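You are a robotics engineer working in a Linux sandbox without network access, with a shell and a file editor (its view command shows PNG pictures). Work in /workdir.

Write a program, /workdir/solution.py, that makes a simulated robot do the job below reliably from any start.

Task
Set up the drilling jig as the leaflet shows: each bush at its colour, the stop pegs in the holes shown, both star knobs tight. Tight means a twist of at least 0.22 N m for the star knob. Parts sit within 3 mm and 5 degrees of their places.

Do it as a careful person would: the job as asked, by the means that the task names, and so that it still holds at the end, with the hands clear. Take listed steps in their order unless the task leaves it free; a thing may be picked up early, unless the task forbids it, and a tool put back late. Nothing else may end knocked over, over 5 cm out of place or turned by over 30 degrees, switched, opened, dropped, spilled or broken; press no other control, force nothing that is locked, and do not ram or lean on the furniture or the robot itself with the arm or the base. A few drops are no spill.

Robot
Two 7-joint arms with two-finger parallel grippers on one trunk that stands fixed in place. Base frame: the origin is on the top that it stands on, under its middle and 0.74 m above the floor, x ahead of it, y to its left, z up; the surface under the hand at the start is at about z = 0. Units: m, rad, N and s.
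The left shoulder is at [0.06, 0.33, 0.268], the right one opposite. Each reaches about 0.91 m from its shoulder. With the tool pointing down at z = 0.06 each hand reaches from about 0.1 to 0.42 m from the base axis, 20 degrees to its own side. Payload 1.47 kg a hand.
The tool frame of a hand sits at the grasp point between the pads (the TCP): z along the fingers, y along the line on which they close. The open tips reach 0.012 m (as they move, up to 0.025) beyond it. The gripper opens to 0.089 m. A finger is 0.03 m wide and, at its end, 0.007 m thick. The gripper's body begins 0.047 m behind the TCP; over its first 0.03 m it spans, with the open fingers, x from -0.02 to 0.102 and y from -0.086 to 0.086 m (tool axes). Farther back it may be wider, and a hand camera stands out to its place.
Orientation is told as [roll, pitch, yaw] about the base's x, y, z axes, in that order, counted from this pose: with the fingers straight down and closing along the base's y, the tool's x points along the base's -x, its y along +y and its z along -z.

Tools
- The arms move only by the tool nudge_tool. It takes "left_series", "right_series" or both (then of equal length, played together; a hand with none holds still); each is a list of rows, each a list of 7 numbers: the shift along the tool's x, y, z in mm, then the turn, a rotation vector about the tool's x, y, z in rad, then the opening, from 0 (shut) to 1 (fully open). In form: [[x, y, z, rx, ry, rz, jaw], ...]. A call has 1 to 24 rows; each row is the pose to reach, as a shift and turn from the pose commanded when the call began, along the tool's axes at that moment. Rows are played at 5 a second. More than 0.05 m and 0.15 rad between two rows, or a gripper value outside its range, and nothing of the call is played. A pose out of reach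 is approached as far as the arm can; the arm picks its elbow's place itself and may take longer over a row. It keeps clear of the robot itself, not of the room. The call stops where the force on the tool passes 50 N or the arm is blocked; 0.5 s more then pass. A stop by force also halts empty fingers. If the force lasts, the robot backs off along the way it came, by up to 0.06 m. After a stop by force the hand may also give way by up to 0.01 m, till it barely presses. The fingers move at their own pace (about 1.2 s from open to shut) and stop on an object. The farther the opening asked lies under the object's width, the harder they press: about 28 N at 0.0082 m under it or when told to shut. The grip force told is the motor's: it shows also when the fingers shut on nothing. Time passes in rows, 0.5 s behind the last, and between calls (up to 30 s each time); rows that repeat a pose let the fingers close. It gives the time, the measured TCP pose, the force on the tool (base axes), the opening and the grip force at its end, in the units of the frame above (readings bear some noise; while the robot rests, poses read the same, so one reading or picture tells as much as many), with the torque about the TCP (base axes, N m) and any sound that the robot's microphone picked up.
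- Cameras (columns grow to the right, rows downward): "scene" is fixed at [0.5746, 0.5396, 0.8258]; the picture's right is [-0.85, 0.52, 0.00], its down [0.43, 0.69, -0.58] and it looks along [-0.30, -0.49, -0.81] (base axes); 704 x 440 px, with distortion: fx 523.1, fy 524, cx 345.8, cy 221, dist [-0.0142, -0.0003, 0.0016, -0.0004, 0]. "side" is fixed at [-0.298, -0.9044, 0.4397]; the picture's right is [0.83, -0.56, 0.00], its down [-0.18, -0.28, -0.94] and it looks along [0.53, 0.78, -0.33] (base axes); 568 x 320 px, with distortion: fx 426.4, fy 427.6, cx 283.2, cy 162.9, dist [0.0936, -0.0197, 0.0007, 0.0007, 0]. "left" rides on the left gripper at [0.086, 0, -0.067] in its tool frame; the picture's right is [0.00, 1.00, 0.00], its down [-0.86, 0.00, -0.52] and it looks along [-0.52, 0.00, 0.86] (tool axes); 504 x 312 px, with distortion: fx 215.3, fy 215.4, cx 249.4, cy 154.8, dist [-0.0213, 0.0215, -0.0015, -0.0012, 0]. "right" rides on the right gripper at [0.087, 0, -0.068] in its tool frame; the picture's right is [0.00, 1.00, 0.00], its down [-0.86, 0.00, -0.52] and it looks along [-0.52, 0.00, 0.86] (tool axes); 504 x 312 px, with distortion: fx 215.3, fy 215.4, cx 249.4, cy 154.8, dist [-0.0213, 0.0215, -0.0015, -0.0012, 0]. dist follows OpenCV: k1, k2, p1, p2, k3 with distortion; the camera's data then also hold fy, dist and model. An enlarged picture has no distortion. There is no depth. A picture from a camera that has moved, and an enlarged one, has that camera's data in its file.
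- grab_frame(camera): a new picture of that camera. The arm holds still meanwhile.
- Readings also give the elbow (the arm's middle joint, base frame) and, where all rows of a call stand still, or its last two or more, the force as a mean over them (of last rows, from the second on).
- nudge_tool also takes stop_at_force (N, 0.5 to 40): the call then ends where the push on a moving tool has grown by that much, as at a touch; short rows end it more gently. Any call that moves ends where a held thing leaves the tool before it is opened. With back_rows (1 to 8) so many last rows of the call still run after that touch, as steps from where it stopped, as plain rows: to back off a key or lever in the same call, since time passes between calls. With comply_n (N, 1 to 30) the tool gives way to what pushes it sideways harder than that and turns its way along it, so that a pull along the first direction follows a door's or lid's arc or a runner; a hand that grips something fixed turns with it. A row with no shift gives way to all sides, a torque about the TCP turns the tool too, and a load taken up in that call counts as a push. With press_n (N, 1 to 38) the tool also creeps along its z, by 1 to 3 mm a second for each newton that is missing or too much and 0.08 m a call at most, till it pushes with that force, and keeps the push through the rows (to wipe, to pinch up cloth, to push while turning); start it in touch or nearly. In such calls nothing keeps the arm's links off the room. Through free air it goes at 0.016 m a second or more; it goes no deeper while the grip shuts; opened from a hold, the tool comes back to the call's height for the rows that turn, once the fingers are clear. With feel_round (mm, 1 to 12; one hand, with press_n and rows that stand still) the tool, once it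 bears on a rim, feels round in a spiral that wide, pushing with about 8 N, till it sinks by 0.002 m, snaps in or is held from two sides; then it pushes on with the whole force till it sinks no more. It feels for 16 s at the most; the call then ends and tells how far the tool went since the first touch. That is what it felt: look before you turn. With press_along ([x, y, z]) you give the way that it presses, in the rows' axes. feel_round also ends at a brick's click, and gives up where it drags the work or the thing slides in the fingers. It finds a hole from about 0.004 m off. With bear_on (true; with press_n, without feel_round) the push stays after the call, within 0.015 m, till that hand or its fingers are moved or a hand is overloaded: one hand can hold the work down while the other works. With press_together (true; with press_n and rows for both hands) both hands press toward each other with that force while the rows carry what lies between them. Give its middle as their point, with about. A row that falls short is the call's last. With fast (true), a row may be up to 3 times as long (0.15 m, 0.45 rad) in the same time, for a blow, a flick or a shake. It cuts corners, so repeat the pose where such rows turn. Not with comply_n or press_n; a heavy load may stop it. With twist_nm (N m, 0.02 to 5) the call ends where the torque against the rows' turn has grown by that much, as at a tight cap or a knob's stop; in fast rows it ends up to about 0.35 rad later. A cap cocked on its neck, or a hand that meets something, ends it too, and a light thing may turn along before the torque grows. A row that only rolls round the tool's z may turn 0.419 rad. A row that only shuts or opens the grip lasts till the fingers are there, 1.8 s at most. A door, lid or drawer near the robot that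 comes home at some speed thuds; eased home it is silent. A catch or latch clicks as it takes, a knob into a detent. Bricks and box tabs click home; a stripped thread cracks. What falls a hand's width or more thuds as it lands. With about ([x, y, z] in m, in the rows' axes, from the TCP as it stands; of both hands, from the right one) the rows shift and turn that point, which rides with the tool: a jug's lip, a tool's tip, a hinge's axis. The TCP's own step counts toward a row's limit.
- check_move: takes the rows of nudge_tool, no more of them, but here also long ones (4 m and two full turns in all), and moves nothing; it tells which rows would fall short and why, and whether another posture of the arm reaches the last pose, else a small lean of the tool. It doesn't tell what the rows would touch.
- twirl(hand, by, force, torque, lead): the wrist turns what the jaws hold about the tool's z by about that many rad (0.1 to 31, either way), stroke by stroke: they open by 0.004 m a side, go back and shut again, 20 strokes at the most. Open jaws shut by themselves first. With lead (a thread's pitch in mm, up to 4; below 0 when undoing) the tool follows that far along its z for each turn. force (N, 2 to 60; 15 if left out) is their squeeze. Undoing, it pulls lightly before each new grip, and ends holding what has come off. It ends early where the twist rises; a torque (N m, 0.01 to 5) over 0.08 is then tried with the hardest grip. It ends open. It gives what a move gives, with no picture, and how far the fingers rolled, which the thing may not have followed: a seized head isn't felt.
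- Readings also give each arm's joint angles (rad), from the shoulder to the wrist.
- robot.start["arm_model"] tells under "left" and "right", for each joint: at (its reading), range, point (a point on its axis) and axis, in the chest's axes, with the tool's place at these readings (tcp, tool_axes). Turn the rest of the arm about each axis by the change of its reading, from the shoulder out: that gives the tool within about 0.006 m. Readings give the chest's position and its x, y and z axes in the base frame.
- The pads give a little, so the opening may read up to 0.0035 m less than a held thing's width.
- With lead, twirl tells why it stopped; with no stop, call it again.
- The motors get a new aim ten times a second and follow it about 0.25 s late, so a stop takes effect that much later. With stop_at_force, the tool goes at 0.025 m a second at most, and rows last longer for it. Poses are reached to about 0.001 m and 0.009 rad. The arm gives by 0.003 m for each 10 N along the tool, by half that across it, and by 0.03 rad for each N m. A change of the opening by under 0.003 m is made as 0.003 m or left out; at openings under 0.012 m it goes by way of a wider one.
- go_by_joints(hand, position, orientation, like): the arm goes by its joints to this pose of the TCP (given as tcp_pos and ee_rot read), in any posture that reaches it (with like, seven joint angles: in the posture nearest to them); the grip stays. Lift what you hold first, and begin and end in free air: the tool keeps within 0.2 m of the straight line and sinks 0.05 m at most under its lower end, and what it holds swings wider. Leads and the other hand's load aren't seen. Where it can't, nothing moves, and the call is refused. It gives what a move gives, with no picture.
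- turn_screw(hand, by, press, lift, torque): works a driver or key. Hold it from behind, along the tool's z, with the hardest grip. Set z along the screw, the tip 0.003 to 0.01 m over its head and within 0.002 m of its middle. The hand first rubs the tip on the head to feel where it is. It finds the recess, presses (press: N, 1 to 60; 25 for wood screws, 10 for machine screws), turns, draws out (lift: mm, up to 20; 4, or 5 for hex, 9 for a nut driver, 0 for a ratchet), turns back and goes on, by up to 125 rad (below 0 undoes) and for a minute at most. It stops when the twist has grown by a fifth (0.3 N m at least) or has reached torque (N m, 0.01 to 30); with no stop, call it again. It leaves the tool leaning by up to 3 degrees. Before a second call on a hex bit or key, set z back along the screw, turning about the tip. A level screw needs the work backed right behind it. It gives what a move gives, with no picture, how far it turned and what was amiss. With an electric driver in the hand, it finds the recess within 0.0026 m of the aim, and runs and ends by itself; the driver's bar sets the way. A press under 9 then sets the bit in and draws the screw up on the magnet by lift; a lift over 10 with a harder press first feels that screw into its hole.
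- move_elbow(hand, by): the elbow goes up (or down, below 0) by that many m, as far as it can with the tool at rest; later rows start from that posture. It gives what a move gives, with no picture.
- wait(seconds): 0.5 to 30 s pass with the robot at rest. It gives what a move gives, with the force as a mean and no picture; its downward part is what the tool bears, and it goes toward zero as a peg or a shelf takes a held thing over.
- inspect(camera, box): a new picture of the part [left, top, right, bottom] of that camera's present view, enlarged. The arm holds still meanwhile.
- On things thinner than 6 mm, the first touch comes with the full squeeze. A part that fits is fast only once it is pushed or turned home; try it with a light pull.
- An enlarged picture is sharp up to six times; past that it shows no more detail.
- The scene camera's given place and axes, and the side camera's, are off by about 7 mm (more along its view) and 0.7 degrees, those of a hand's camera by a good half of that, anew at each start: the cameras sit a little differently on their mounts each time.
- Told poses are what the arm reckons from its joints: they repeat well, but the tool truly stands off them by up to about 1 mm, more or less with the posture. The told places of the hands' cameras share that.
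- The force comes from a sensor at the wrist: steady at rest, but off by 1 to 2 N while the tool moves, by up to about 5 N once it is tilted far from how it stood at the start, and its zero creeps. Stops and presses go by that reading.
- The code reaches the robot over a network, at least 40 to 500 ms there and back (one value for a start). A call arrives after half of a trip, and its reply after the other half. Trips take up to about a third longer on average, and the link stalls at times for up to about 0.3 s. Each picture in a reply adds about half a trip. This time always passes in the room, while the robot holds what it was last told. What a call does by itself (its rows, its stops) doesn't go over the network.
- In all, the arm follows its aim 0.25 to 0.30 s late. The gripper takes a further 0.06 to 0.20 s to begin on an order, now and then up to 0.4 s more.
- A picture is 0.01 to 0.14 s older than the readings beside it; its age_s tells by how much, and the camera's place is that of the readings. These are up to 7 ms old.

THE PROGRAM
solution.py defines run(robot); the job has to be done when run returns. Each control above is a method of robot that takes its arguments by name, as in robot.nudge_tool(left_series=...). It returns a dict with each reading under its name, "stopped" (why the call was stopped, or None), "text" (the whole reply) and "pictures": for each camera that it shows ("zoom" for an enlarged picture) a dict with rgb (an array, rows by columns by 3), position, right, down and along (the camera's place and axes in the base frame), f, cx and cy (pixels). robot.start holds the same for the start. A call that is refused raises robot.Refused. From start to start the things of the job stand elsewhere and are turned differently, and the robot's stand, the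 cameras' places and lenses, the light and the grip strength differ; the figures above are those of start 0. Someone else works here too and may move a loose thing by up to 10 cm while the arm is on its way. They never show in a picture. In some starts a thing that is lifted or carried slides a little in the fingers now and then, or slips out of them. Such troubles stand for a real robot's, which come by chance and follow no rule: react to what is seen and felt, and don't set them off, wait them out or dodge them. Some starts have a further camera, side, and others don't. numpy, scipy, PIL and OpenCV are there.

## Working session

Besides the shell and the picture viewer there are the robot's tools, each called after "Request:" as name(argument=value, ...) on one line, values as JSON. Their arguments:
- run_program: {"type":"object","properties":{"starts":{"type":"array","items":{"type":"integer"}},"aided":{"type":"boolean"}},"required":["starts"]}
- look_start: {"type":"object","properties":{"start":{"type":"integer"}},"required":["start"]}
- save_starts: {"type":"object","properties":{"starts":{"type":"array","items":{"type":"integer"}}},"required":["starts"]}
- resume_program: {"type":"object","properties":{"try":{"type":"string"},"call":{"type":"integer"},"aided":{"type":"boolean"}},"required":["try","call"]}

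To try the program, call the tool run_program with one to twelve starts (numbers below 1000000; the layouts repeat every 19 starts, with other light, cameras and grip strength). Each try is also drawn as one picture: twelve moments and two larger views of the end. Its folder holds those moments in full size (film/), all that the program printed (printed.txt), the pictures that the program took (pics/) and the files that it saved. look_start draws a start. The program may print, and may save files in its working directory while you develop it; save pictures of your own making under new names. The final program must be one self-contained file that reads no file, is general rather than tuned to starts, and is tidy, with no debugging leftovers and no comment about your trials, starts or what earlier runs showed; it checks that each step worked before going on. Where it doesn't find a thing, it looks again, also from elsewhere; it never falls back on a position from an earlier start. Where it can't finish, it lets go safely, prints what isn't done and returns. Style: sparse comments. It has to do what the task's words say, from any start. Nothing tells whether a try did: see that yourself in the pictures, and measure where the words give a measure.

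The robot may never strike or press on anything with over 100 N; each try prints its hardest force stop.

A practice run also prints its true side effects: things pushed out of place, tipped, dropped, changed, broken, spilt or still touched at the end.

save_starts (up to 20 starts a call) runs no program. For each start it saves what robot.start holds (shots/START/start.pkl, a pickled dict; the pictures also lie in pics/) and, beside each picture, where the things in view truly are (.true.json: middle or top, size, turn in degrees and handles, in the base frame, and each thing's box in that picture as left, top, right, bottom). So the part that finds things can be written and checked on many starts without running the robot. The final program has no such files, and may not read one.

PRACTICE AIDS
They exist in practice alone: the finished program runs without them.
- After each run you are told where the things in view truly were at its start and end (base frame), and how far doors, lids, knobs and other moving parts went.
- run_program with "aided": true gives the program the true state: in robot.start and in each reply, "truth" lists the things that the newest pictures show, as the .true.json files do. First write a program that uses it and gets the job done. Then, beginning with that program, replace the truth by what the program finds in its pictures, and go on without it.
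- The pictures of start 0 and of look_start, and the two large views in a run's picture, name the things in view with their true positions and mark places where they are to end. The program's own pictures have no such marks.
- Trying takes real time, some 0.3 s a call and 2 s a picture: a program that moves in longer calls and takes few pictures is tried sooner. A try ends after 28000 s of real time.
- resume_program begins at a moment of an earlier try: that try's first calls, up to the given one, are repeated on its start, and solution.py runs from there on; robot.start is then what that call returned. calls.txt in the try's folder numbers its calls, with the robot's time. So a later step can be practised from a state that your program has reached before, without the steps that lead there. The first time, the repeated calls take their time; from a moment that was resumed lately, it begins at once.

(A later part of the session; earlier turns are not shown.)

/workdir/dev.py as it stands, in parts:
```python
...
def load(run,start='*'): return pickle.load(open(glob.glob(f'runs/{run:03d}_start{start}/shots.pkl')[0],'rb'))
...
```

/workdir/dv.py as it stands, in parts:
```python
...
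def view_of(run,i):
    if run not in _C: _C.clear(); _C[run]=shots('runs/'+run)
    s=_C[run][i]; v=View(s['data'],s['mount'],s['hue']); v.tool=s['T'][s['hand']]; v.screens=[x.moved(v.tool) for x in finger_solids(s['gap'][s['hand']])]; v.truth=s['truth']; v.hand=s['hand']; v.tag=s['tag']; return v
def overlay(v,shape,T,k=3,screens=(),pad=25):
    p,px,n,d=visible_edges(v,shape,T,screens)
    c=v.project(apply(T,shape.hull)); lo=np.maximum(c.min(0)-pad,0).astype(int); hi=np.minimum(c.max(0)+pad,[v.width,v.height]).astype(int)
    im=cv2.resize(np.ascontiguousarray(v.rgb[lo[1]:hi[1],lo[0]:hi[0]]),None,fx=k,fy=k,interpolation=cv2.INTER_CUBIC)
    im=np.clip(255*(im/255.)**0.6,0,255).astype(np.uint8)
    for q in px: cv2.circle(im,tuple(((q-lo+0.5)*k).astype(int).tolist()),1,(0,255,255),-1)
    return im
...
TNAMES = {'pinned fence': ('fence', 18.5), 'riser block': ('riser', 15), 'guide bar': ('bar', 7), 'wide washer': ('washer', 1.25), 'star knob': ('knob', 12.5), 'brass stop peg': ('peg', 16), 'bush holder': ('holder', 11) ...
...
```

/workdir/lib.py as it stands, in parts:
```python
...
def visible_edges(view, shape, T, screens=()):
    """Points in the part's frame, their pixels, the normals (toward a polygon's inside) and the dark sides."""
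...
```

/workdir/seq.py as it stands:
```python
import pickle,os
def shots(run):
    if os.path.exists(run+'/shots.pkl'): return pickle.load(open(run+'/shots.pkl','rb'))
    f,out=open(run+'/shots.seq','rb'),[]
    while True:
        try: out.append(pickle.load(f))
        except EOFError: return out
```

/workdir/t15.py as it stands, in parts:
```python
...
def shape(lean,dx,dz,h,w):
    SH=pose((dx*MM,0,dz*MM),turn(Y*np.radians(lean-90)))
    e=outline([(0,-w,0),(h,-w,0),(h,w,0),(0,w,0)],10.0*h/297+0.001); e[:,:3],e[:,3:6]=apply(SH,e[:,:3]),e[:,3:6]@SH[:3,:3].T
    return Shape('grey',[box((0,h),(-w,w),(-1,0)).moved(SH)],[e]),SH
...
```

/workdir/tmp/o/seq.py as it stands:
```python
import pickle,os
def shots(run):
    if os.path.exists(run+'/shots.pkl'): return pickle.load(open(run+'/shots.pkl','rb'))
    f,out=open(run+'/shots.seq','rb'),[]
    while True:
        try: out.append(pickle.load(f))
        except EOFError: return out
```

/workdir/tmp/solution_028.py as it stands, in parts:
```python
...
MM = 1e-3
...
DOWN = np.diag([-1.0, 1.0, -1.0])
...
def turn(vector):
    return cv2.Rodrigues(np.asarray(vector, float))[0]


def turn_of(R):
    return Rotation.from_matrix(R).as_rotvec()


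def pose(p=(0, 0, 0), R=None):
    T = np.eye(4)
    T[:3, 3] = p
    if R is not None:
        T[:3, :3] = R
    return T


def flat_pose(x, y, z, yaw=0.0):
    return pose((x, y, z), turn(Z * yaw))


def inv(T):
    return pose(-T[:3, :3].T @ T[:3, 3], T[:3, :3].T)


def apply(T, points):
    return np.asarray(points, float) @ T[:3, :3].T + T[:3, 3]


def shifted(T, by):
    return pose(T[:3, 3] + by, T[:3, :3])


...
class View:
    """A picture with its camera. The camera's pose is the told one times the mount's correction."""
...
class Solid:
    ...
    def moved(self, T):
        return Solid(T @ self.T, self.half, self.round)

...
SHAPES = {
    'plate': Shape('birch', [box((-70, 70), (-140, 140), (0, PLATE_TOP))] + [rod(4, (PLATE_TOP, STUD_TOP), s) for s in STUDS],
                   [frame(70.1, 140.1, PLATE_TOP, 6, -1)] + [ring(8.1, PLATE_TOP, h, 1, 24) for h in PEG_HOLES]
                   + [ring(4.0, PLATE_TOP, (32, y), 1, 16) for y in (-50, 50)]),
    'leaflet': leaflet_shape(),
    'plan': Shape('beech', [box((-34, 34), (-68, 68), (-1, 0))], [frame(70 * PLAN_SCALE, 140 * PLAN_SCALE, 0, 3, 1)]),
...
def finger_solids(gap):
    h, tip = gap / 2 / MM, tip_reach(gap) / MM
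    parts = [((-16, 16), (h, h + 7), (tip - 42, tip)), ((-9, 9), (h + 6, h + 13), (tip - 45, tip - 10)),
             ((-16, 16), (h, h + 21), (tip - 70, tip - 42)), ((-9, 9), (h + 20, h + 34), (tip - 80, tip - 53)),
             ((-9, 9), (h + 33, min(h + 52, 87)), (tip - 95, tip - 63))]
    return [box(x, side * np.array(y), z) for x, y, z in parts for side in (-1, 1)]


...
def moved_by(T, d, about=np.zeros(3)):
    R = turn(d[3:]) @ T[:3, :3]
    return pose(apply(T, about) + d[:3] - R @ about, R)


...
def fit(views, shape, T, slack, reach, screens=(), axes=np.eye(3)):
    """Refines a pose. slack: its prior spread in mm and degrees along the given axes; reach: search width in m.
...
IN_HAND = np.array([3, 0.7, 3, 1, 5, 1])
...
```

Request:
resume_program(try="028_start256", call=134, aided=true)

```text
start 256: the program crashed; ended at 220 s after 2 calls; force stops 0; side effects: jig fence is still touched; picture: runs/029_start256/film.png
truly, at the start (base frame, m): pinned fence middle [0.35, -0.205, 0.028], turned -90.0 degrees; red drill bush middle [0.298, -0.185, 0.022], turned -90.0 degrees; yellow drill bush middle [0.35, -0.011, 0.013], turned 166.0 degrees; green drill bush middle [0.493, -0.222, 0.013], turned -99.0 degrees; blue drill bush middle [0.476, -0.15, 0.013], turned -48.0 degrees; guide bar middle [0.29, 0.363, 0.027], turned -80.0 degrees; riser block middle [0.109, 0.074, 0.015], turned 4.0 degrees; wide washer middle [0.155, 0.368, 0.023], turned -73.0 degrees; brass stop peg middle [0.159, -0.29, 0.016], turned -94.0 degrees; riser block middle [0.135, 0.247, 0.015], turned -36.0 degrees; wide washer middle [0.169, 0.322, 0.023], turned -73.0 degrees; brass stop peg middle [0.24, -0.198, 0.016], turned 117.0 degrees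; star knob middle [0.219, -0.121, 0.013], turned 94.0 degrees; star knob middle [0.158, -0.244, 0.013], turned 180.0 degrees; leaflet middle [0.486, 0.131, 0.133], turned -89.0 degrees; bush holder middle [0.322, -0.205, 0.011], turned -90.0 degrees
truly, at the end (base frame, m): pinned fence middle [0.287, 0.104, 0.044], turned -90.0 degrees; red drill bush middle [0.298, -0.185, 0.022], turned -90.0 degrees; yellow drill bush middle [0.35, -0.011, 0.013], turned 166.0 degrees; green drill bush middle [0.493, -0.222, 0.013], turned -99.0 degrees; blue drill bush middle [0.476, -0.15, 0.013], turned -48.0 degrees; guide bar middle [0.29, 0.363, 0.027], turned -80.0 degrees; riser block middle [0.109, 0.074, 0.015], turned 4.0 degrees; wide washer middle [0.155, 0.368, 0.023], turned -73.0 degrees; brass stop peg middle [0.159, -0.29, 0.016], turned -94.0 degrees; riser block middle [0.135, 0.247, 0.015], turned -36.0 degrees; wide washer middle [0.169, 0.322, 0.023], turned -73.0 degrees; brass stop peg middle [0.24, -0.198, 0.016], turned 117.0 degrees; star knob middle [0.219, -0.121, 0.013], turned 94.0 degrees; star knob middle [0.158, -0.244, 0.013], turned 180.0 degrees; leaflet middle [0.486, 0.131, 0.133], turned -89.0 degrees; bar rest middle [0.29, 0.363, 0.01], turned -80.0 degrees
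right [{'name': 'pinned fence', 'centre': [0.287, 0.104, 0.044], 'size': [0.15, 0.018, 0.037], 'yaw': -90.0, 'tilt': 8, 'foot_top_z': [0.015, 0.072]}]
scene [{'name': 'pinned fence', 'centre': [0.287, 0.104, 0.044], 'size': [0.15, 0.018, 0.037], 'yaw': -90.0, 'tilt': 8, 'foot_top_z': [0.015, 0.072]}]
Traceback (most recent call last):
  File "solution.py", line 8, in run
    print(r['right_tcp_pos'], r['right_ee_rot'])
          ~^^^^^^^^^^^^^^^^^
KeyError: 'right_tcp_pos'
```

```bash
cd /workdir && cat > solution.py <<'E'
import pickle, numpy as np
def run(robot):
    out = {'start': {k: v for k, v in robot.start.items()}}
    w = out['wait'] = robot.wait(seconds=0.5)
    for cam in ('right', 'scene'):
        r = robot.grab_frame(camera=cam)
        out[cam] = r
        print(cam, [t for t in (r['truth']['things'] if isinstance(r['truth'], dict) else r['truth']) if 'fence' in t['name']])
    print(w['right_tcp_pos'], w['right_ee_rot'])
    cam = r['pictures']['scene']
    d = np.array(w['right_tcp_pos']) - np.array(cam['position'])
    u = cam['cx'] + cam['f'] * d @ cam['right'] / (d @ cam['along']); v = cam['cy'] + cam['f'] * d @ cam['down'] / (d @ cam['along'])
    out['zoom'] = robot.inspect(camera='scene', box=[int(u - 88), int(v - 45), int(u + 88), int(v + 65)])
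    pickle.dump(out, open('probe.pkl', 'wb'))
E
```

```text
(no output)
```

Request:
resume_program(try="028_start256", call=126, aided=true)

```text
start 256: the program ran to its end; ended at 216 s after 4 calls; force stops 0; side effects: jig fence is still touched; picture: runs/030_start256/film.png
truly, at the start (base frame, m): pinned fence middle [0.35, -0.205, 0.028], turned -90.0 degrees; red drill bush middle [0.298, -0.185, 0.022], turned -90.0 degrees; yellow drill bush middle [0.35, -0.011, 0.013], turned 166.0 degrees; green drill bush middle [0.493, -0.222, 0.013], turned -99.0 degrees; blue drill bush middle [0.476, -0.15, 0.013], turned -48.0 degrees; guide bar middle [0.29, 0.363, 0.027], turned -80.0 degrees; riser block middle [0.109, 0.074, 0.015], turned 4.0 degrees; wide washer middle [0.155, 0.368, 0.023], turned -73.0 degrees; brass stop peg middle [0.159, -0.29, 0.016], turned -94.0 degrees; riser block middle [0.135, 0.247, 0.015], turned -36.0 degrees; wide washer middle [0.169, 0.322, 0.023], turned -73.0 degrees; brass stop peg middle [0.24, -0.198, 0.016], turned 117.0 degrees; star knob middle [0.219, -0.121, 0.013], turned 94.0 degrees; star knob middle [0.158, -0.244, 0.013], turned 180.0 degrees; leaflet middle [0.486, 0.131, 0.133], turned -89.0 degrees; bush holder middle [0.322, -0.205, 0.011], turned -90.0 degrees
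truly, at the end (base frame, m): pinned fence middle [0.288, 0.102, 0.077], turned -90.0 degrees; red drill bush middle [0.298, -0.185, 0.022], turned -90.0 degrees; yellow drill bush middle [0.35, -0.011, 0.013], turned 166.0 degrees; green drill bush middle [0.493, -0.222, 0.013], turned -99.0 degrees; blue drill bush middle [0.476, -0.15, 0.013], turned -48.0 degrees; guide bar middle [0.29, 0.363, 0.027], turned -80.0 degrees; riser block middle [0.109, 0.074, 0.015], turned 4.0 degrees; wide washer middle [0.155, 0.368, 0.023], turned -73.0 degrees; brass stop peg middle [0.159, -0.29, 0.016], turned -94.0 degrees; riser block middle [0.135, 0.247, 0.015], turned -36.0 degrees; wide washer middle [0.169, 0.322, 0.023], turned -73.0 degrees; brass stop peg middle [0.24, -0.198, 0.016], turned 117.0 degrees; star knob middle [0.219, -0.121, 0.013], turned 94.0 degrees; star knob middle [0.158, -0.244, 0.013], turned 180.0 degrees; leaflet middle [0.486, 0.131, 0.133], turned -89.0 degrees; bar rest middle [0.29, 0.363, 0.01], turned -80.0 degrees
right [{'name': 'pinned fence', 'centre': [0.288, 0.102, 0.077], 'size': [0.15, 0.018, 0.037], 'yaw': -90.0, 'tilt': 0, 'foot_top_z': [0.058, 0.096]}]
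scene [{'name': 'pinned fence', 'centre': [0.288, 0.102, 0.077], 'size': [0.15, 0.018, 0.037], 'yaw': -90.0, 'tilt': 0, 'foot_top_z': [0.058, 0.096]}]
[0.2877, 0.1004, 0.1076] [-0.003, 0.011, -1.567]
```

```bash
cd /workdir && cat src/30_fit.py src/12_solids.py
```

```text
# ---------------------------------------------------------------- fitting shapes to edges

def sample(image, pixels):
    p = np.asarray(pixels, np.float32)
    flat = p.reshape(-1, 2)
    pad = -len(flat) % 1024 + 1024
    grid = np.vstack([flat, np.zeros((pad, 2), np.float32)]).reshape(-1, 1024, 2)
    out = cv2.remap(image, grid, None, cv2.INTER_LINEAR, borderMode=cv2.BORDER_REPLICATE)
    return out.reshape(-1, *image.shape[2:])[:len(flat)].reshape(p.shape[:-1] + image.shape[2:])


def smooth_of(view):
    if not hasattr(view, 'smooth'):
        view.smooth = cv2.GaussianBlur(view.rgb.astype(np.float32), (0, 0), 0.8)
    return view.smooth


def visible_edges(view, shape, T, screens=()):
    """Points in the part's frame, their pixels, the normals (toward a polygon's inside) and the dark sides."""
    eye = view.T[:3, 3]
    rows = shape.seen_from(apply(inv(T), eye))
    points = apply(T, rows[:, :3])
    pixels = view.project(points)
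    keep = view.inside(pixels, 3) & ((points - eye) @ view.T[:3, 2] > 0.02)
    for s in (*screens, *view.screens):
        keep &= ~s.hides(eye, points, 0.6 * MM)
    tangent = unit(view.project(points + rows[:, 3:6] @ T[:3, :3].T * 1e-4) - pixels)
    normal = np.column_stack([tangent[:, 1], -tangent[:, 0]])
    return rows[keep, :3], pixels[keep], normal[keep], rows[keep, 6]


def edge_profiles(view, pixels, normal, dark, reach):
    """Edge strength along each normal, at half-pixel offsets."""
    offsets = np.arange(-int(2 * reach) - 1, int(2 * reach) + 2) * 0.5
    line = pixels[:, None] + np.r_[offsets[0] - 1, offsets[0] - 0.5, offsets, offsets[-1] + 0.5,
                                   offsets[-1] + 1][:, None] * normal[:, None]
    side = np.column_stack([-normal[:, 1], normal[:, 0]])[:, None]
    colour = sum(sample(smooth_of(view), line + k * side) for k in (-1.2, 0, 1.2)) / 3
    step = colour[:, 4:] - colour[:, :-4]
    strength = np.linalg.norm(step, axis=-1) / np.sqrt(colour.mean(-1).mean(-1, keepdims=True) + 20)
    strength[step.sum(-1) * dark[:, None] > 0] *= 0.2
    return offsets, strength


def match_edges(view, pixels, normal, dark, reach):
    """Offset of the best edge along each normal, and a weight for it."""
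    offsets, s = edge_profiles(view, pixels, normal, dark, reach)
    peaks = (s[:, 1:-1] >= s[:, :-2]) & (s[:, 1:-1] > s[:, 2:])
    merit = np.sqrt(s[:, 1:-1]) * peaks * np.exp(-0.7 * (offsets[1:-1] / reach) ** 2)
    i, n = merit.argmax(1) + 1, np.arange(len(s))
    a, b, c = s[n, i - 1], s[n, i], s[n, i + 1]
    offset = offsets[i] + 0.5 * np.clip(0.5 * (a - c) / np.minimum(a - 2 * b + c, -1e-6), -1, 1)
    return offset, np.clip((b - 0.35) / 1.0, 0, 1) * (merit.max(1) > 0)


def moved_by(T, d, about=np.zeros(3)):
    R = turn(d[3:]) @ T[:3, :3]
    return pose(apply(T, about) + d[:3] - R @ about, R)


def scale_at(view, point):
    """Pixels per metre."""
    return view.f[0] / max((point - view.T[:3, 3]) @ view.T[:3, 2], 0.03)


def fit(views, shape, T, slack, reach, screens=(), axes=np.eye(3)):
    """Refines a pose. slack: its prior spread in mm and degrees along the given axes; reach: search width in m.

    Returns the pose and the share of the visible edges that were found where it puts them."""
    slack = np.array(slack, float) * ([MM] * 3 + [np.pi / 180] * 3)
    basis = np.kron(np.eye(2), axes)[:, slack > 0] * slack[slack > 0]
    x = np.zeros(basis.shape[1])
    for shrink in (1, 0.7, 0.45, 0.25, 0.12, 0, 0):
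        found = []
        for view in views:
            now = moved_by(T, basis @ x, shape.middle)
            points, pixels, normal, dark = visible_edges(view, shape, now, screens)
            if len(points):
                width = np.clip(reach * shrink * scale_at(view, now[:3, 3]), 2.0, 60)
                offset, weight = match_edges(view, pixels, normal, dark, width)
                found.append((view, points, pixels + offset[:, None] * normal, normal, weight, np.full(len(points), width)))
        if not found:
            return T, 0.0
        weight, width = (np.concatenate([f[k] for f in found]) for k in (4, 5))

        def misses(x):
            now = moved_by(T, basis @ x, shape.middle)
            return np.concatenate([((v.project(apply(now, p)) - u) * n).sum(1) for v, p, u, n, _, _ in found])

        r = misses(x)
        J = np.column_stack([(misses(x + e * 1e-3) - r) / 1e-3 for e in np.eye(len(x))])
        step = np.zeros(len(x))
        for soft in (0.6, 0.4, 0.3, 0.25, 0.25):
            w = weight / (1 + ((r + J @ step) / (soft * width)) ** 2) ** 2 / (0.4 * width + 0.7) ** 2
            step = -np.linalg.solve(J.T @ (J * w[:, None]) + np.eye(len(x)), J.T @ (w * r) + x)
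        x = x + step
    hits = weight * np.exp(-0.5 * ((r + J @ step) / 1.0) ** 2)
    return moved_by(T, basis @ x, shape.middle), float(hits.sum() / max(len(hits), 20))
class Solid:
    """A box, or a cylinder along its z (round)."""

    def __init__(self, T, half, round=False):
        self.T, self.half, self.round = T, np.asarray(half, float), round

    def moved(self, T):
        return Solid(T @ self.T, self.half, self.round)

    def distance(self, points):
        p = (points - self.T[:3, 3]) @ self.T[:3, :3]
        if self.round:
            d = np.stack([np.hypot(p[..., 0], p[..., 1]), np.abs(p[..., 2])], -1) - self.half[1:]
        else:
            d = np.abs(p) - self.half
        return np.linalg.norm(np.maximum(d, 0), axis=-1) + np.minimum(d.max(-1), 0)

    def hides(self, eye, points, grow=0.0):
        back = inv(self.T)
        o = apply(back, eye)
        d = apply(back, points) - o
        d[np.abs(d) < 1e-9] = 1e-9
        half = self.half + grow
        a, b = (-half - o) / d, (half - o) / d
        enter, leave = np.minimum(a, b).max(-1), np.maximum(a, b).min(-1)
        if self.round:
            dd = (d[..., :2] ** 2).sum(-1)
            mid = -(d[..., :2] @ o[:2]) / dd
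            room = mid ** 2 - (o[:2] @ o[:2] - half[0] ** 2) / dd
            span = np.where(room > 0, np.sqrt(np.abs(room)), -1)
            enter, leave = np.maximum(enter, mid - span), np.minimum(leave, mid + span)
        return (enter < leave) & (enter < 1) & (leave > 0)

    def surface(self, step):
        along = [np.linspace(-h, h, max(2, int(2 * h / step) + 2)) for h in self.half]
        if self.round:
            angles = np.linspace(0, 2 * np.pi, max(10, int(6.3 * self.half[0] / step)), endpoint=False)
            rim = self.half[0] * np.column_stack([np.cos(angles), np.sin(angles)])
            p = np.array([[*xy, z] for z in along[2] for xy in rim] + [[0, 0, z] for z in along[2][[0, -1]]])
        else:
            p = np.stack(np.meshgrid(*along), -1).reshape(-1, 3)
            p = p[(np.abs(p) > self.half - 1e-9).any(1)]
        return apply(self.T, p)

    def faces(self):
        """Points well inside the faces, and their normals."""
        if self.round:
            out = [np.array([np.cos(a), np.sin(a), 0]) for a in np.arange(12) * np.pi / 6]
            rows = [(0.8 * o + s * Z, s * Z) for o in out for s in (-1, 1)] + [(o, o) for o in out]
        else:
            steps = [np.linspace(-0.8, 0.8, int(np.clip(h / 0.012 + 2, 2, 6))) for h in self.half]
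            rows = [(p, s * np.eye(3)[k]) for k in range(3) for s in (-1, 1)
                    for p in itertools.product(*steps[:k], [s], *steps[k + 1:])]
        points, normals = map(np.array, zip(*rows))
        return apply(self.T, points * self.half), normals @ self.T[:3, :3].T


def box(x, y, z):
    """A box from its three ranges in mm."""
    r = np.array([x, y, z], float) * MM
    return Solid(pose(r.mean(1)), np.abs(r[:, 1] - r[:, 0]) / 2)


def rod(radius, z, at=(0, 0)):
    """An upright cylinder, in mm."""
    return Solid(pose(np.array([*at, (z[0] + z[1]) / 2]) * MM), np.array([radius, radius, (z[1] - z[0]) / 2]) * MM, True)


def outline(corners, step, dark=0, closed=True):
    """Edge samples (point, tangent, dark) along a polygon in mm; dark is 1 where its inside is the darker side."""
    c = np.array(corners, float) * MM
    rows = []
    for a, b in zip(c, np.roll(c, -1, 0) if closed else c[1:]):
        n = max(1, round(np.linalg.norm(b - a) / (step * MM)))
        rows += [[*(a + (b - a) * (i + 0.5) / n), *unit(b - a), dark] for i in range(n)]
    return np.array(rows)


def ring(radius, z, at=(0, 0), dark=0, n=36):
    a = (np.arange(n) + 0.5) * 2 * np.pi / n
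    c, s = np.cos(a), np.sin(a)
    return np.column_stack([(at[0] + radius * c) * MM, (at[1] + radius * s) * MM, np.full(n, z * MM),
                            -s, c, np.zeros(n), np.full(n, dark)])


def frame(half_x, half_y, z, step, dark=0):
    return outline([(-half_x, -half_y, z), (half_x, -half_y, z), (half_x, half_y, z), (-half_x, half_y, z)], step, dark)


def posts(half_x, half_y, z, step):
    return np.vstack([outline([(i * half_x, j * half_y, z[0]), (i * half_x, j * half_y, z[1])], step, closed=False)
                      for i in (-1, 1) for j in (-1, 1)])


class Shape:
    """A part's solids and edges in its own frame. Barrels are rods whose outlines show; the coat bears the paint."""

    def __init__(self, paint, solids, edges, barrels=(), coat=None, from_below=None):
        self.paint, self.solids, self.barrels = paint, solids, barrels
        self.edges, self.from_below = np.vstack(edges), np.vstack(from_below or edges)
        self.faces, self.middle = (coat or solids[0]).faces(), solids[0].T[:3, 3]
        self.hull = np.vstack([s.surface(0.005 if s.round else 1) for s in solids] + [e[:, :3] for e in from_below or ()])
        self.radius = np.linalg.norm(self.hull - self.middle, axis=1).max()

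    def faces_seen(self, T, eye):
        """Painted points in sight, and weights that favour the well lit ones."""
        points, normals = apply(T, self.faces[0]), self.faces[1] @ T[:3, :3].T
        weights = (unit(eye - points) * normals).sum(1) * (0.15 + np.maximum(normals[:, 2], 0))
        return points[weights > 0.01], weights[weights > 0.01]

    def seen_from(self, eye):
        rows = [self.edges if eye[2] > self.middle[2] else self.from_below]
        for b in self.barrels:
            to_eye, r = (eye - b.T[:3, 3])[:2], b.half[0]
            if np.linalg.norm(to_eye) > 3 * r:
                swing = np.arccos(r / np.linalg.norm(to_eye))
                for a in np.arctan2(to_eye[1], to_eye[0]) + np.array([-swing, swing]):
                    line = np.array([[*(b.T[:3, 3] + [r * np.cos(a), r * np.sin(a), z]), 0, 0, 1, 0]
                                     for z in np.linspace(-0.8, 0.8, 7) * b.half[2]])
                    before_body = b.T[:2, 3].any() and self.solids[0].hides(eye, 2 * line[:, :3] - eye)[3]
                    rows += [line] * (not before_body)
        rows = np.vstack(rows)
        for s in self.solids:
            rows = rows[~s.hides(eye, rows[:, :3], -0.15 * MM)]
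        return rows
```

```bash
cd /workdir && cp tmp/solution_028.py solution.py && ls runs/030_start256 && sed -n 1,200p src/14_parts.py | sed -n 1,110p && cat dv.py | head -60
```

```text
calls.txt
film
film.png
pics
printed.txt
probe.pkl
solution.py
# ---------------------------------------------------------------- the parts, in mm; z is up as assembled

PLATE_TOP, BAR_TOP, STUD_TOP = 18.0, 62.0, 73.0
STUDS = [(10, 100), (10, -100)]
PEG_HOLES = [(-42, y) for y in (80, 40, 0, -40, -80)]
BUSH_HOLES = [(0, y) for y in (54, 18, -18, -54)]
HOLDER_HOLES = [(-24, y) for y in range(-100, 101, 40)]
BORES = {'red': 2.9, 'yellow': 3.9, 'green': 4.95, 'blue': 5.95}

NAMES = {'fence': 'fence', 'riser': 'riser block', 'bar': 'guide bar', 'washer': 'washer', 'knob': 'star knob',
         'peg': 'stop peg', **{colour: colour + ' bush' for colour in BORES}}
SHANKS = {'fence': 13.0, 'peg': 14.0, **dict.fromkeys(BORES, 13.5)}
STAND_HEIGHTS = {'bar': 20.0, 'washer': 22.0}
BAR_REST = [box((-11, 11), (-88, 88), (-20, -1))] + [box((-30, 30), (y - 7, y + 7), (-20, 0)) for y in (-82, 82)]
WASHER_STAND = [box((-45, 45), (-20, 20), (0, 12))] + [rod(6, (12, 21), (x, 0)) for x in (-24, 24)]

# The leaflet's frame lies at the middle of its lower edge; in SHEET, x runs up the sheet and y to its left.
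SHEET = pose((-0.002, 0, 0.005), turn(Y * np.radians(30 - 90)))
PLAN, PLAN_SCALE = SHEET @ pose((0.0482, -0.1007, 0)), 0.4875
LEAFLET_SOLIDS = [box((0, 300), (-212, 212), (-55, 1)).moved(SHEET), box((62, 200), (-212, 212), (0, 110)),
                  box((122, 200), (-212, 212), (0, 215))]


def star(radius, lobe, z):
    a = np.arange(72) * np.pi / 36
    r = radius + lobe * np.cos(6 * a)
    return outline(np.column_stack([r * np.cos(a), r * np.sin(a), np.full(72, z)]), 99)


def bush_shape(colour):
    head, shank, bore = rod(11, (13.9, 26.1)), rod(7.9, (1.1, 13.9)), BORES[colour]
    return Shape(colour, [rod(10.5, (13.9, 26.5)), head, shank, rod(6.8, (0, 1.1))],
                 [ring(10.5, 26.5), ring(bore, 26.5, dark=1), ring(10.95, 13.9), ring(7.95, 1.1, n=24), ring(bore, 0, dark=1, n=24)],
                 [head, shank])


def peg_shape():
    head, shank = rod(10.9, (14.7, 31.2)), rod(7.9, (2, 14.7))
    return Shape('brass', [head, shank, rod(6, (0, 32))], [ring(10.85, 31.2, n=48), ring(10.9, 14.7), ring(7.9, 2, n=24)],
                 [head, shank])


def fence_shape():
    pins = [rod(3.8, (0, 13), (0, y)) for y in (-50, 50)]
    ends = [outline([(-9, y, 13), (9, y, 13), (9, y, 37), (-9, y, 37)], 1.5) for y in (-75, 75)]
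    sides = [outline([(x, -75, z), (x, 75, z)], 4, closed=False) for x in (-9, 9) for z in (13, 37)]
    return Shape('beech', [box((-9, 9), (-75, 75), (13, 37))] + pins, ends + sides, pins)


def bar_shape():
    top, underside = ([frame(19, 120, z, 4)] + [ring(8.2, z, hole) for hole in BUSH_HOLES]
                      + [ring(4.5, z, (0, y), n=20) for y in (-100, 100)] for z in (14, 0))
    return Shape('grey', [box((-19, 19), (-120, 120), (0, 14))], top, coat=box((-11.9, 11.9), (-140, 140), (0, 14)),
                 from_below=underside)


def knob_shape():
    hub, flange = rod(9.4, (4, 12)), rod(9, (0, 4))
    lobes = [rod(4.8, (13.2, 23.7), (15.2 * np.cos(a), 15.2 * np.sin(a))) for a in np.arange(6) * np.pi / 3]
    return Shape('black', [rod(16, (12, 25)), hub, flange] + lobes,
                 [ring(8.1, 25, dark=-1), ring(4.3, 25, dark=1), star(16.75, 1.85, 25), star(18.15, 2, 13)[::2], ring(9, 0), ring(9.4, 4)],
                 [hub] + lobes, from_below=[ring(9.05, 0), ring(4.25, 0, dark=1), ring(9.4, 4), ring(9.4, 12, dark=1, n=24),
                                            star(17.15, 1.85, 12), star(18, 2, 23.7)])


def leaflet_shape():
    edges = outline([(0, -210, 0), (297, -210, 0), (297, 210, 0), (0, 210, 0)], 10)
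    edges[:, :3], edges[:, 3:6] = apply(SHEET, edges[:, :3]), edges[:, 3:6] @ SHEET[:3, :3].T
    return Shape('grey', [box((0, 297), (-210, 210), (-1, 0)).moved(SHEET)], [edges])


SHAPES = {
    'plate': Shape('birch', [box((-70, 70), (-140, 140), (0, PLATE_TOP))] + [rod(4, (PLATE_TOP, STUD_TOP), s) for s in STUDS],
                   [frame(70.1, 140.1, PLATE_TOP, 6, -1)] + [ring(8.1, PLATE_TOP, h, 1, 24) for h in PEG_HOLES]
                   + [ring(4.0, PLATE_TOP, (32, y), 1, 16) for y in (-50, 50)]),
    'leaflet': leaflet_shape(),
    'plan': Shape('beech', [box((-34, 34), (-68, 68), (-1, 0))], [frame(70 * PLAN_SCALE, 140 * PLAN_SCALE, 0, 3, 1)]),
    'holder': Shape('pine', [box((-44, 44), (-122, 122), (0, 22))],
                    [frame(44, 122, 22, 6, -1)] + [ring(8.5, 22, h, 1, 12) for h in HOLDER_HOLES]),
    'fence': fence_shape(),
    'riser': Shape('beech', [box((-18, 18), (-18, 18), (0, 30))],
                   [frame(18, 18, 30, 2), ring(4.5, 30, dark=1), frame(18, 18, 0, 4), posts(18, 18, (0, 30), 4),
                    ring(4.5, 0, dark=1)]),
    'bar': bar_shape(),
    'washer': Shape('grey', [rod(12, (0, 2.5))], [ring(12, 2.5, n=48), ring(12, 0), ring(4.3, 2.5, n=24), ring(4.3, 0, n=24)]),
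    'knob': knob_shape(),
    'peg': peg_shape(),
    **{colour: bush_shape(colour) for colour in BORES},
}


FENCE_FLIP, BAR_FLIP = (pose(Z * z, turn(Y * np.pi)) for z in (0.05, 0.014))
# Points in the fence's pins, with a row of points to either side of them.
PIN_POINTS = np.array([[(x, y + dy + aside, z) for y in (-50, 50) for x, dy in ((0, 0), (2, 0), (-2, 0), (0, 2), (0, -2))
                        for z in (1.5, 4, 6.5, 9)] for aside in (-16, 0, 16)]) * MM


def resting(kind, tip, yaws, lift=0.0):
    """Poses of a part tipped about its y by so many degrees, with its middle over the origin."""
    shape = SHAPES[kind]
    R = turn(Y * np.radians(tip)) @ turn(Z * (np.pi / 6 if kind == 'knob' and 0 < tip < 180 else 0))
    middle = R @ shape.middle
    T = pose((-middle[0], -middle[1], lift * MM - (shape.hull @ R.T)[:, 2].min()), R)
    return [flat_pose(0, 0, 0, np.radians(yaw)) @ T for yaw in yaws]


ROUND = ('peg', 'washer', *BORES)
STANCES = {
    'plate': [(0, range(-12, 13, 3))], 'leaflet': [(0, range(-21, 22, 3))], 'holder': [(0, range(0, 360, 4))],
    'fence': [(0, range(0, 180, 4)), (90, range(0, 360, 4)), (180, range(0, 180, 4))],
from lib import *
import lib,sys
from seq import shots
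from sheet import sheet
np.set_printoptions(precision=2,suppress=True,legacy='1.25',linewidth=200)
lib.log=lambda *a:None
_C={}
def view_of(run,i):
    if run not in _C: _C.clear(); _C[run]=shots('runs/'+run)
    s=_C[run][i]; v=View(s['data'],s['mount'],s['hue']); v.tool=s['T'][s['hand']]; v.screens=[x.moved(v.tool) for x in finger_solids(s['gap'][s['hand']])]; v.truth=s['truth']; v.hand=s['hand']; v.tag=s['tag']; return v
def overlay(v,shape,T,k=3,screens=(),pad=25):
    p,px,n,d=visible_edges(v,shape,T,screens)
    c=v.project(apply(T,shape.hull)); lo=np.maximum(c.min(0)-pad,0).astype(int); hi=np.minimum(c.max(0)+pad,[v.width,v.height]).astype(int)
    im=cv2.resize(np.ascontiguousarray(v.rgb[lo[1]:hi[1],lo[0]:hi[0]]),None,fx=k,fy=k,interpolation=cv2.INTER_CUBIC)
    im=np.clip(255*(im/255.)**0.6,0,255).astype(np.uint8)
    for q in px: cv2.circle(im,tuple(((q-lo+0.5)*k).astype(int).tolist()),1,(0,255,255),-1)
    return im
import re,types,pickle
TNAMES = {'pinned fence': ('fence', 18.5), 'riser block': ('riser', 15), 'guide bar': ('bar', 7), 'wide washer': ('washer', 1.25), 'star knob': ('knob', 12.5), 'brass stop peg': ('peg', 16), 'bush holder': ('holder', 11), **{c + ' drill bush': (c, 13.25) for c in BORES}}
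def nums(s): return [float(x) for x in re.findall(r'-?\d+\.?\d*(?:e-?\d+)?',s)]
def room_of(run,kinds=('holder','bar')):
    L=open(f'runs/{run}/log.txt').read().split('\n')
    room=Room(types.SimpleNamespace(start=pickle.load(open('shots/8/start.pkl','rb')))); E=Eyes(room)
    n=nums([l for l in L if l.startswith('calibrated')][-1]); room.plate=Thing('plate',flat_pose(n[7]*MM,n[8]*MM,0,np.radians(n[10]))); room.things.append(room.plate)
    for a in room.arms: a.plate=room.plate.T
    n=nums([l for l in L if l.startswith('leaflet')][-1]); room.leaflet=flat_pose(*n[:3],np.radians(n[3]+90))@pose((-.0965,0,0))
    for l in L:
        if l.startswith('STOCK'): break
        if l.startswith('FOUND') and (kinds is None or l.split()[1] in kinds):
            k=l.split()[1]; n=nums(l)
            if n[4]<5: E.note(Thing(k,flat_pose(n[1]*MM,n[2]*MM,n[3]*MM-SHAPES[k].middle[2],np.radians(n[5])),n[0]))
    return room,E
```

```bash
cd /workdir && cmp solution.py tmp/solution_028.py && cat > t60.py <<'E'
from dv import *
P=pickle.load(open('runs/030_start256/probe.pkl','rb'))
w=P['wait']
mount=pose(np.array([1.883,-1.996,-1.156])*MM, turn(np.radians([0.028,0.085,0.103])))
v=View(P['right']['pictures']['right'],mount,None)
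v.told=shifted(v.told,-np.array([0.144,-0.33,-0.055])*MM)
tool=pose(w['right_tcp_pos'],Rotation.from_euler('xyz',w['right_ee_rot']).as_matrix()@DOWN)
v.tool=tool; v.screens=[s.moved(tool) for s in finger_solids(w['right_finger_gap'])]
sh=SHAPES['fence']
true=flat_pose(.288,.102,.077-.0185,0)
T,s=fit([v],sh,true,IN_HAND,3*MM,axes=tool[:3,:3])
print('from truth',s,(T-true)[:3,3]*1e3,np.degrees(turn_of(T[:3,:3])))
was=shifted(true,np.array([0,-1.6*MM,5.4*MM]))
T1,s1=fit([v],sh,was,IN_HAND,3*MM,axes=tool[:3,:3])
print('from was',s1,(apply(T1,sh.middle)-apply(true,sh.middle))*1e3,np.degrees(turn_of(T1[:3,:3])))
g=inv(tool)@was
res=[]
for x,z,a in itertools.product((-6,0,6),(0,6),np.linspace(-.24,.24,7)):
    st=tool@moved_by(g,np.r_[x*MM,0,z*MM,0,a,0],apply(inv(g),Z*0.018))
    T2,s2=fit([v],sh,st,1.5*IN_HAND,4.5*MM,axes=tool[:3,:3])
    res.append((s2,T2)); print(x,z,round(a,2),round(s2,2),(apply(T2,sh.middle)-apply(true,sh.middle))*1e3,np.degrees(turn_of(T2[:3,:3])))
ims=[overlay(v,sh,t,3) for t in (T,T1,max(res,key=lambda r:r[0])[1])]
H=max(i.shape[0] for i in ims)
cv2.imwrite('tmp/a.png',np.hstack([np.pad(i,((0,H-i.shape[0]),(0,4),(0,0))) for i in ims])[...,::-1])
E
python3 t60.py
```

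```text
from truth 0.8250825105468805 [-0.26 -0.86 -0.24] [ 0.09 -0.11  0.29]
from was 0.599501544802453 [-0.41 -1.17  3.69] [-2.07 -0.13  0.39]
-6 0 -0.24 0.33 [-0.57 -5.    5.91] [-8.06 -0.27 -0.03]
-6 0 -0.16 0.56 [-0.25 -4.23  1.36] [-3.03  0.07  0.34]
-6 0 -0.08 0.57 [-0.24 -4.23  1.41] [-2.97  0.05  0.35]
-6 0 0.0 0.57 [-0.24 -4.25  1.44] [-2.92  0.06  0.35]
-6 0 0.08 0.49 [-0.25 -5.6  -0.11] [-1.11 -0.21  0.27]
-6 0 0.16 0.62 [-0.33 -4.61 -0.24] [1.66 0.01 0.43]
-6 0 0.24 0.45 [-0.17 -7.76  9.72] [10.54  0.43 -0.12]
-6 6 -0.24 0.57 [-0.25 -4.28  0.93] [-3.33  0.1   0.34]
-6 6 -0.16 0.57 [-0.24 -4.28  0.98] [-3.27  0.05  0.35]
-6 6 -0.08 0.57 [-0.24 -4.28  1.05] [-3.15  0.06  0.35]
-6 6 0.0 0.6 [-0.31 -4.59 -0.32] [-1.67  0.04  0.25]
-6 6 0.08 0.64 [-0.28 -4.87 -1.85] [0.36 0.09 0.3 ]
-6 6 0.16 0.64 [-0.26 -4.85 -1.72] [0.47 0.02 0.3 ]
-6 6 0.24 0.52 [-0.22 -6.3  -2.02] [ 0.93 -0.04  0.35]
0 0 -0.24 0.85 [-0.63 -2.68  6.24] [-8.66 -0.29 -0.09]
0 0 -0.16 0.85 [-0.63 -2.69  6.22] [-8.64 -0.29 -0.09]
0 0 -0.08 0.85 [-0.63 -2.69  6.2 ] [-8.61 -0.28 -0.09]
0 0 0.0 0.59 [-0.46 -1.21  3.62] [-2.18 -0.05  0.37]
0 0 0.08 0.83 [-0.3  -0.86 -0.19] [ 0.2  -0.18  0.29]
0 0 0.16 0.6 [-0.68 -3.66  4.41] [ 4.93 -0.38  0.66]
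0 0 0.24 0.44 [ 0.04 -2.09  8.7 ] [10.4   0.28 -0.27]
0 6 -0.24 0.58 [-0.24 -0.    1.69] [-4.2  -0.32  0.31]
0 6 -0.16 0.63 [ 0.02 -0.11 -3.61] [-6.43 -0.06 -0.  ]
0 6 -0.08 0.67 [-0.24 -1.12  1.77] [-1.19 -0.17  0.5 ]
0 6 0.0 0.82 [-0.31 -0.91 -0.36] [ 0.08 -0.14  0.3 ]
0 6 0.08 0.83 [-0.31 -0.91 -0.28] [ 0.08 -0.17  0.29]
0 6 0.16 0.83 [-0.31 -0.9  -0.26] [ 0.09 -0.15  0.29]
0 6 0.24 0.46 [-0.13 -4.56 -1.9 ] [ 5.48 -0.33  0.76]
6 0 -0.24 0.52 [-0.62  5.2   5.67] [-9.16 -0.28 -0.08]
6 0 -0.16 0.54 [-0.48  5.55  2.85] [-5.6  -0.18  0.08]
6 0 -0.08 0.5 [-0.45  4.01  2.65] [-5.13 -0.18  0.12]
6 0 0.0 0.49 [-0.28  1.44  1.21] [-2.83 -0.16  0.31]
6 0 0.08 0.58 [-0.33  1.85 -0.22] [-0.98  0.03  0.3 ]
6 0 0.16 0.51 [0.58 3.18 6.21] [ 6.57  0.31 -0.72]
6 0 0.24 0.5 [0.58 3.22 6.26] [ 6.62  0.31 -0.72]
6 6 -0.24 0.55 [-0.5   5.42  2.45] [-5.86 -0.19  0.06]
6 6 -0.16 0.55 [-0.5   5.43  2.53] [-5.78 -0.2   0.07]
6 6 -0.08 0.44 [-0.37  3.6   1.26] [-3.64 -0.18  0.2 ]
6 6 0.0 0.5 [-0.33  4.31 -0.28] [-2.14  0.02  0.31]
6 6 0.08 0.47 [-0.27  2.18 -1.74] [ 0.43 -0.07  0.34]
6 6 0.16 0.75 [-0.17 -0.85 -2.09] [ 0.91 -0.28  0.39]
6 6 0.24 0.45 [0.4  3.37 3.67] [ 7.61  0.3  -0.72]
```

View /workdir/tmp/a.png

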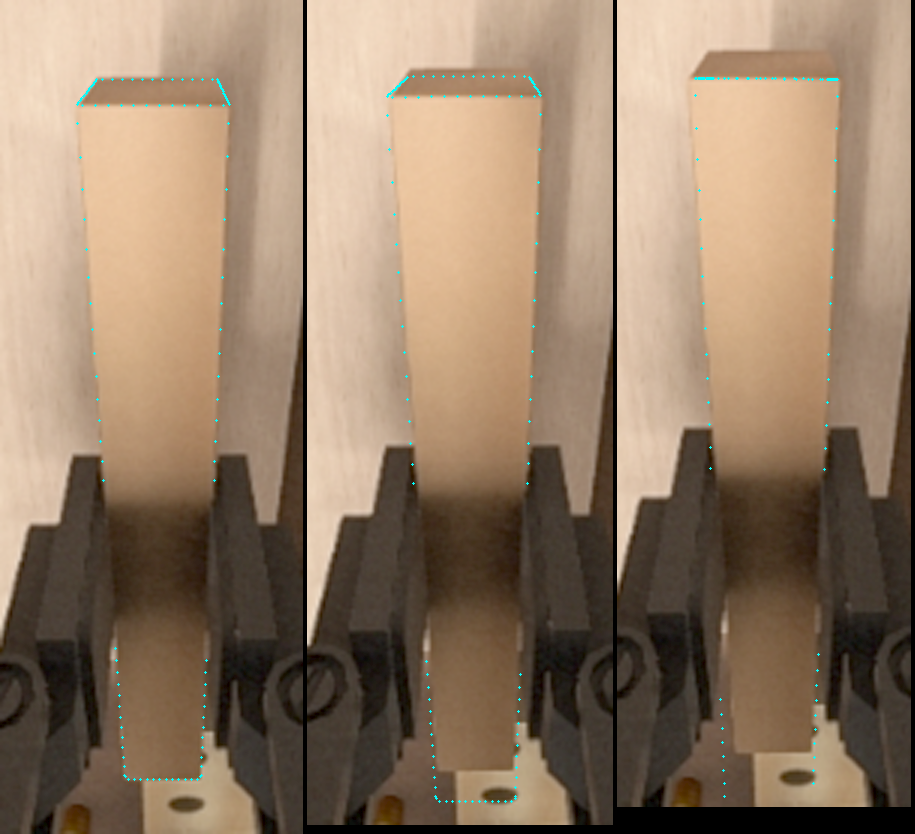

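```bash
cd /workdir && cat > t61.py <<'E'
from dv import *
import time
def search(view,shape,was,new):
    def measure(start, wide=1.0):
        return fit([view], shape, start, wide * IN_HAND, wide * 3 * MM, axes=view.tool[:3, :3])
    def worth(f):
        return (f[1]-0.3)*len(np.unique(visible_edges(view,shape,f[0])[1]//3,axis=0))
    first=measure(view.tool@was); out=[first,first]
    if first[1]<0.8:
        angles = np.linspace(-0.24, 0.24, 7 if shape.radius > 0.05 else 3)
        starts = [moved_by(was, np.r_[x * MM, 0, z * MM, 0, angle, 0], apply(inv(was), Z * 0.018)) for x, z, angle in itertools.product((-6, 0, 6), (0, 6), angles)]
        F=[measure(view.tool@s,1.5) for s in starts]
        o=max(F,key=lambda f:f[1]); o=max(o,measure(o[0]),key=lambda f:f[1])
        if o[1]>first[1]+0.08: out[0]=o
        o=max(F,key=worth); o=max(o,measure(o[0]),key=worth)
        if worth(o)>1.15*worth(first): out[1]=o
    return out
cases=[]
P=pickle.load(open('runs/030_start256/probe.pkl','rb')); w=P['wait']
v=View(P['right']['pictures']['right'],pose(np.array([1.883,-1.996,-1.156])*MM, turn(np.radians([0.028,0.085,0.103]))),None)
v.tool=pose(w['right_tcp_pos'],Rotation.from_euler('xyz',w['right_ee_rot']).as_matrix()@DOWN); v.screens=[s.moved(v.tool) for s in finger_solids(w['right_finger_gap'])]
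cases.append(('256',v,'fence',flat_pose(.288,.102,.077-.0185,0)))
for run in ('027_start238','027_start231','021_start150'):
    S=shots('runs/'+run)
    for i,s in enumerate(S):
        if s['tag']=='bring.has_slid' and s['truth']:
            v=view_of(run,i); tr=v.truth['things'] if isinstance(v.truth,dict) else v.truth
            t=min((t for t in tr if t['name'] in TNAMES),key=lambda t:np.linalg.norm(np.array(t['centre'])-v.tool[:3,3]))
            k,h=TNAMES[t['name']]
            if t['tilt']>2 or np.linalg.norm(np.array(t['centre'])-v.tool[:3,3])>0.04: continue
            cases.append((f'{run[9:]}:{i}',v,k,flat_pose(t['centre'][0],t['centre'][1],t['centre'][2]-h*MM,np.radians(t['yaw']+(90 if k in('fence','bar') else 0)))))
rng=np.random.default_rng(0); tot={}
for name,v,k,T in cases:
    sh=SHAPES[k]; ref,s=fit([v],sh,T,(1,1,1,1,1,10 if k=='knob' else 1),3*MM); g=inv(v.tool)@ref; errs=[]
    for x,z,a in [(0,5.4,0),(0,5,.09),(0,5,-.09),(3,4,.15),(-3,4,-.15),(0,0,0)]:
        was=moved_by(g,-np.r_[x*MM,0,z*MM,0,a,0],apply(inv(g),Z*0.018))
        for j,(E,_) in enumerate(search(v,sh,was,True)):
            d=np.linalg.norm(apply(E,sh.middle)-apply(ref,sh.middle))*1e3; an=np.degrees(np.arccos(np.clip(E[:3,2]@ref[:3,2],-1,1)))
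            bad=d>2.5 or an>3.5; tot.setdefault(k,[0,0,0]); tot[k][j]+=bad; tot[k][2]+=0.5
            errs.append(f"{d:.1f}/{an:.0f}"+('!' if bad else ''))
    print(name,k,round(s,2),' | '.join(f'{a} {b}' for a,b in zip(errs[::2],errs[1::2])),flush=True)
print(tot)
E
time python3 t61.py
```

```text
256 fence 0.83 6.7/9! 0.1/0 | 6.7/9! 0.1/0 | 0.1/0 0.1/0 | 5.1/9! 5.1/9! | 5.8/9! 0.2/0 | 0.2/0 0.2/0
238:48 riser 0.72 0.2/0 0.2/0 | 0.1/0 0.1/0 | 0.1/0 0.1/0 | 0.1/0 0.1/0 | 0.0/0 0.0/0 | 0.2/0 0.2/0
238:53 riser 0.68 1.1/2 1.1/2 | 1.1/2 1.1/2 | 7.7/20! 0.1/0 | 1.0/2 1.0/2 | 1.1/2 1.1/2 | 0.1/0 0.1/0
238:58 bar 0.82 0.2/0 0.2/0 | 0.2/0 0.2/0 | 0.2/0 0.2/0 | 0.2/0 0.2/0 | 0.3/0 0.3/0 | 0.2/0 0.2/0
231:47 riser 0.65 0.1/0 0.1/0 | 0.4/2 0.4/2 | 0.0/0 0.0/0 | 0.0/0 0.0/0 | 0.0/0 0.0/0 | 0.0/0 0.0/0
231:52 riser 0.75 0.3/2 0.3/2 | 0.1/0 0.1/0 | 0.2/1 0.2/1 | 0.0/0 0.0/0 | 0.2/1 0.2/1 | 0.3/2 0.0/0
231:53 riser 0.68 0.0/0 0.0/0 | 0.0/0 0.0/0 | 0.1/1 0.1/1 | 0.0/0 0.0/0 | 7.6/34! 0.1/0 | 0.1/0 0.1/1
231:58 bar 0.78 0.5/0 0.5/0 | 0.5/0 0.5/0 | 0.5/0 0.5/0 | 0.5/0 0.5/0 | 0.4/0 0.4/0 | 0.4/0 0.4/0
231:69 riser 0.63 0.2/0 0.2/0 | 0.4/2 0.4/2 | 0.2/0 0.2/0 | 0.0/0 0.0/0 | 0.0/0 0.0/0 | 0.1/0 0.1/0
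231:75 bar 0.78 0.4/0 0.4/0 | 0.4/0 0.4/0 | 0.4/0 0.4/0 | 0.5/0 0.5/0 | 0.4/0 0.4/0 | 0.4/0 0.4/0
{'fence': [4, 1, 6.0], 'riser': [2, 0, 36.0], 'bar': [0, 0, 18.0]}
real	0m27.205s
user	0m27.070s
sys	0m0.286s
```

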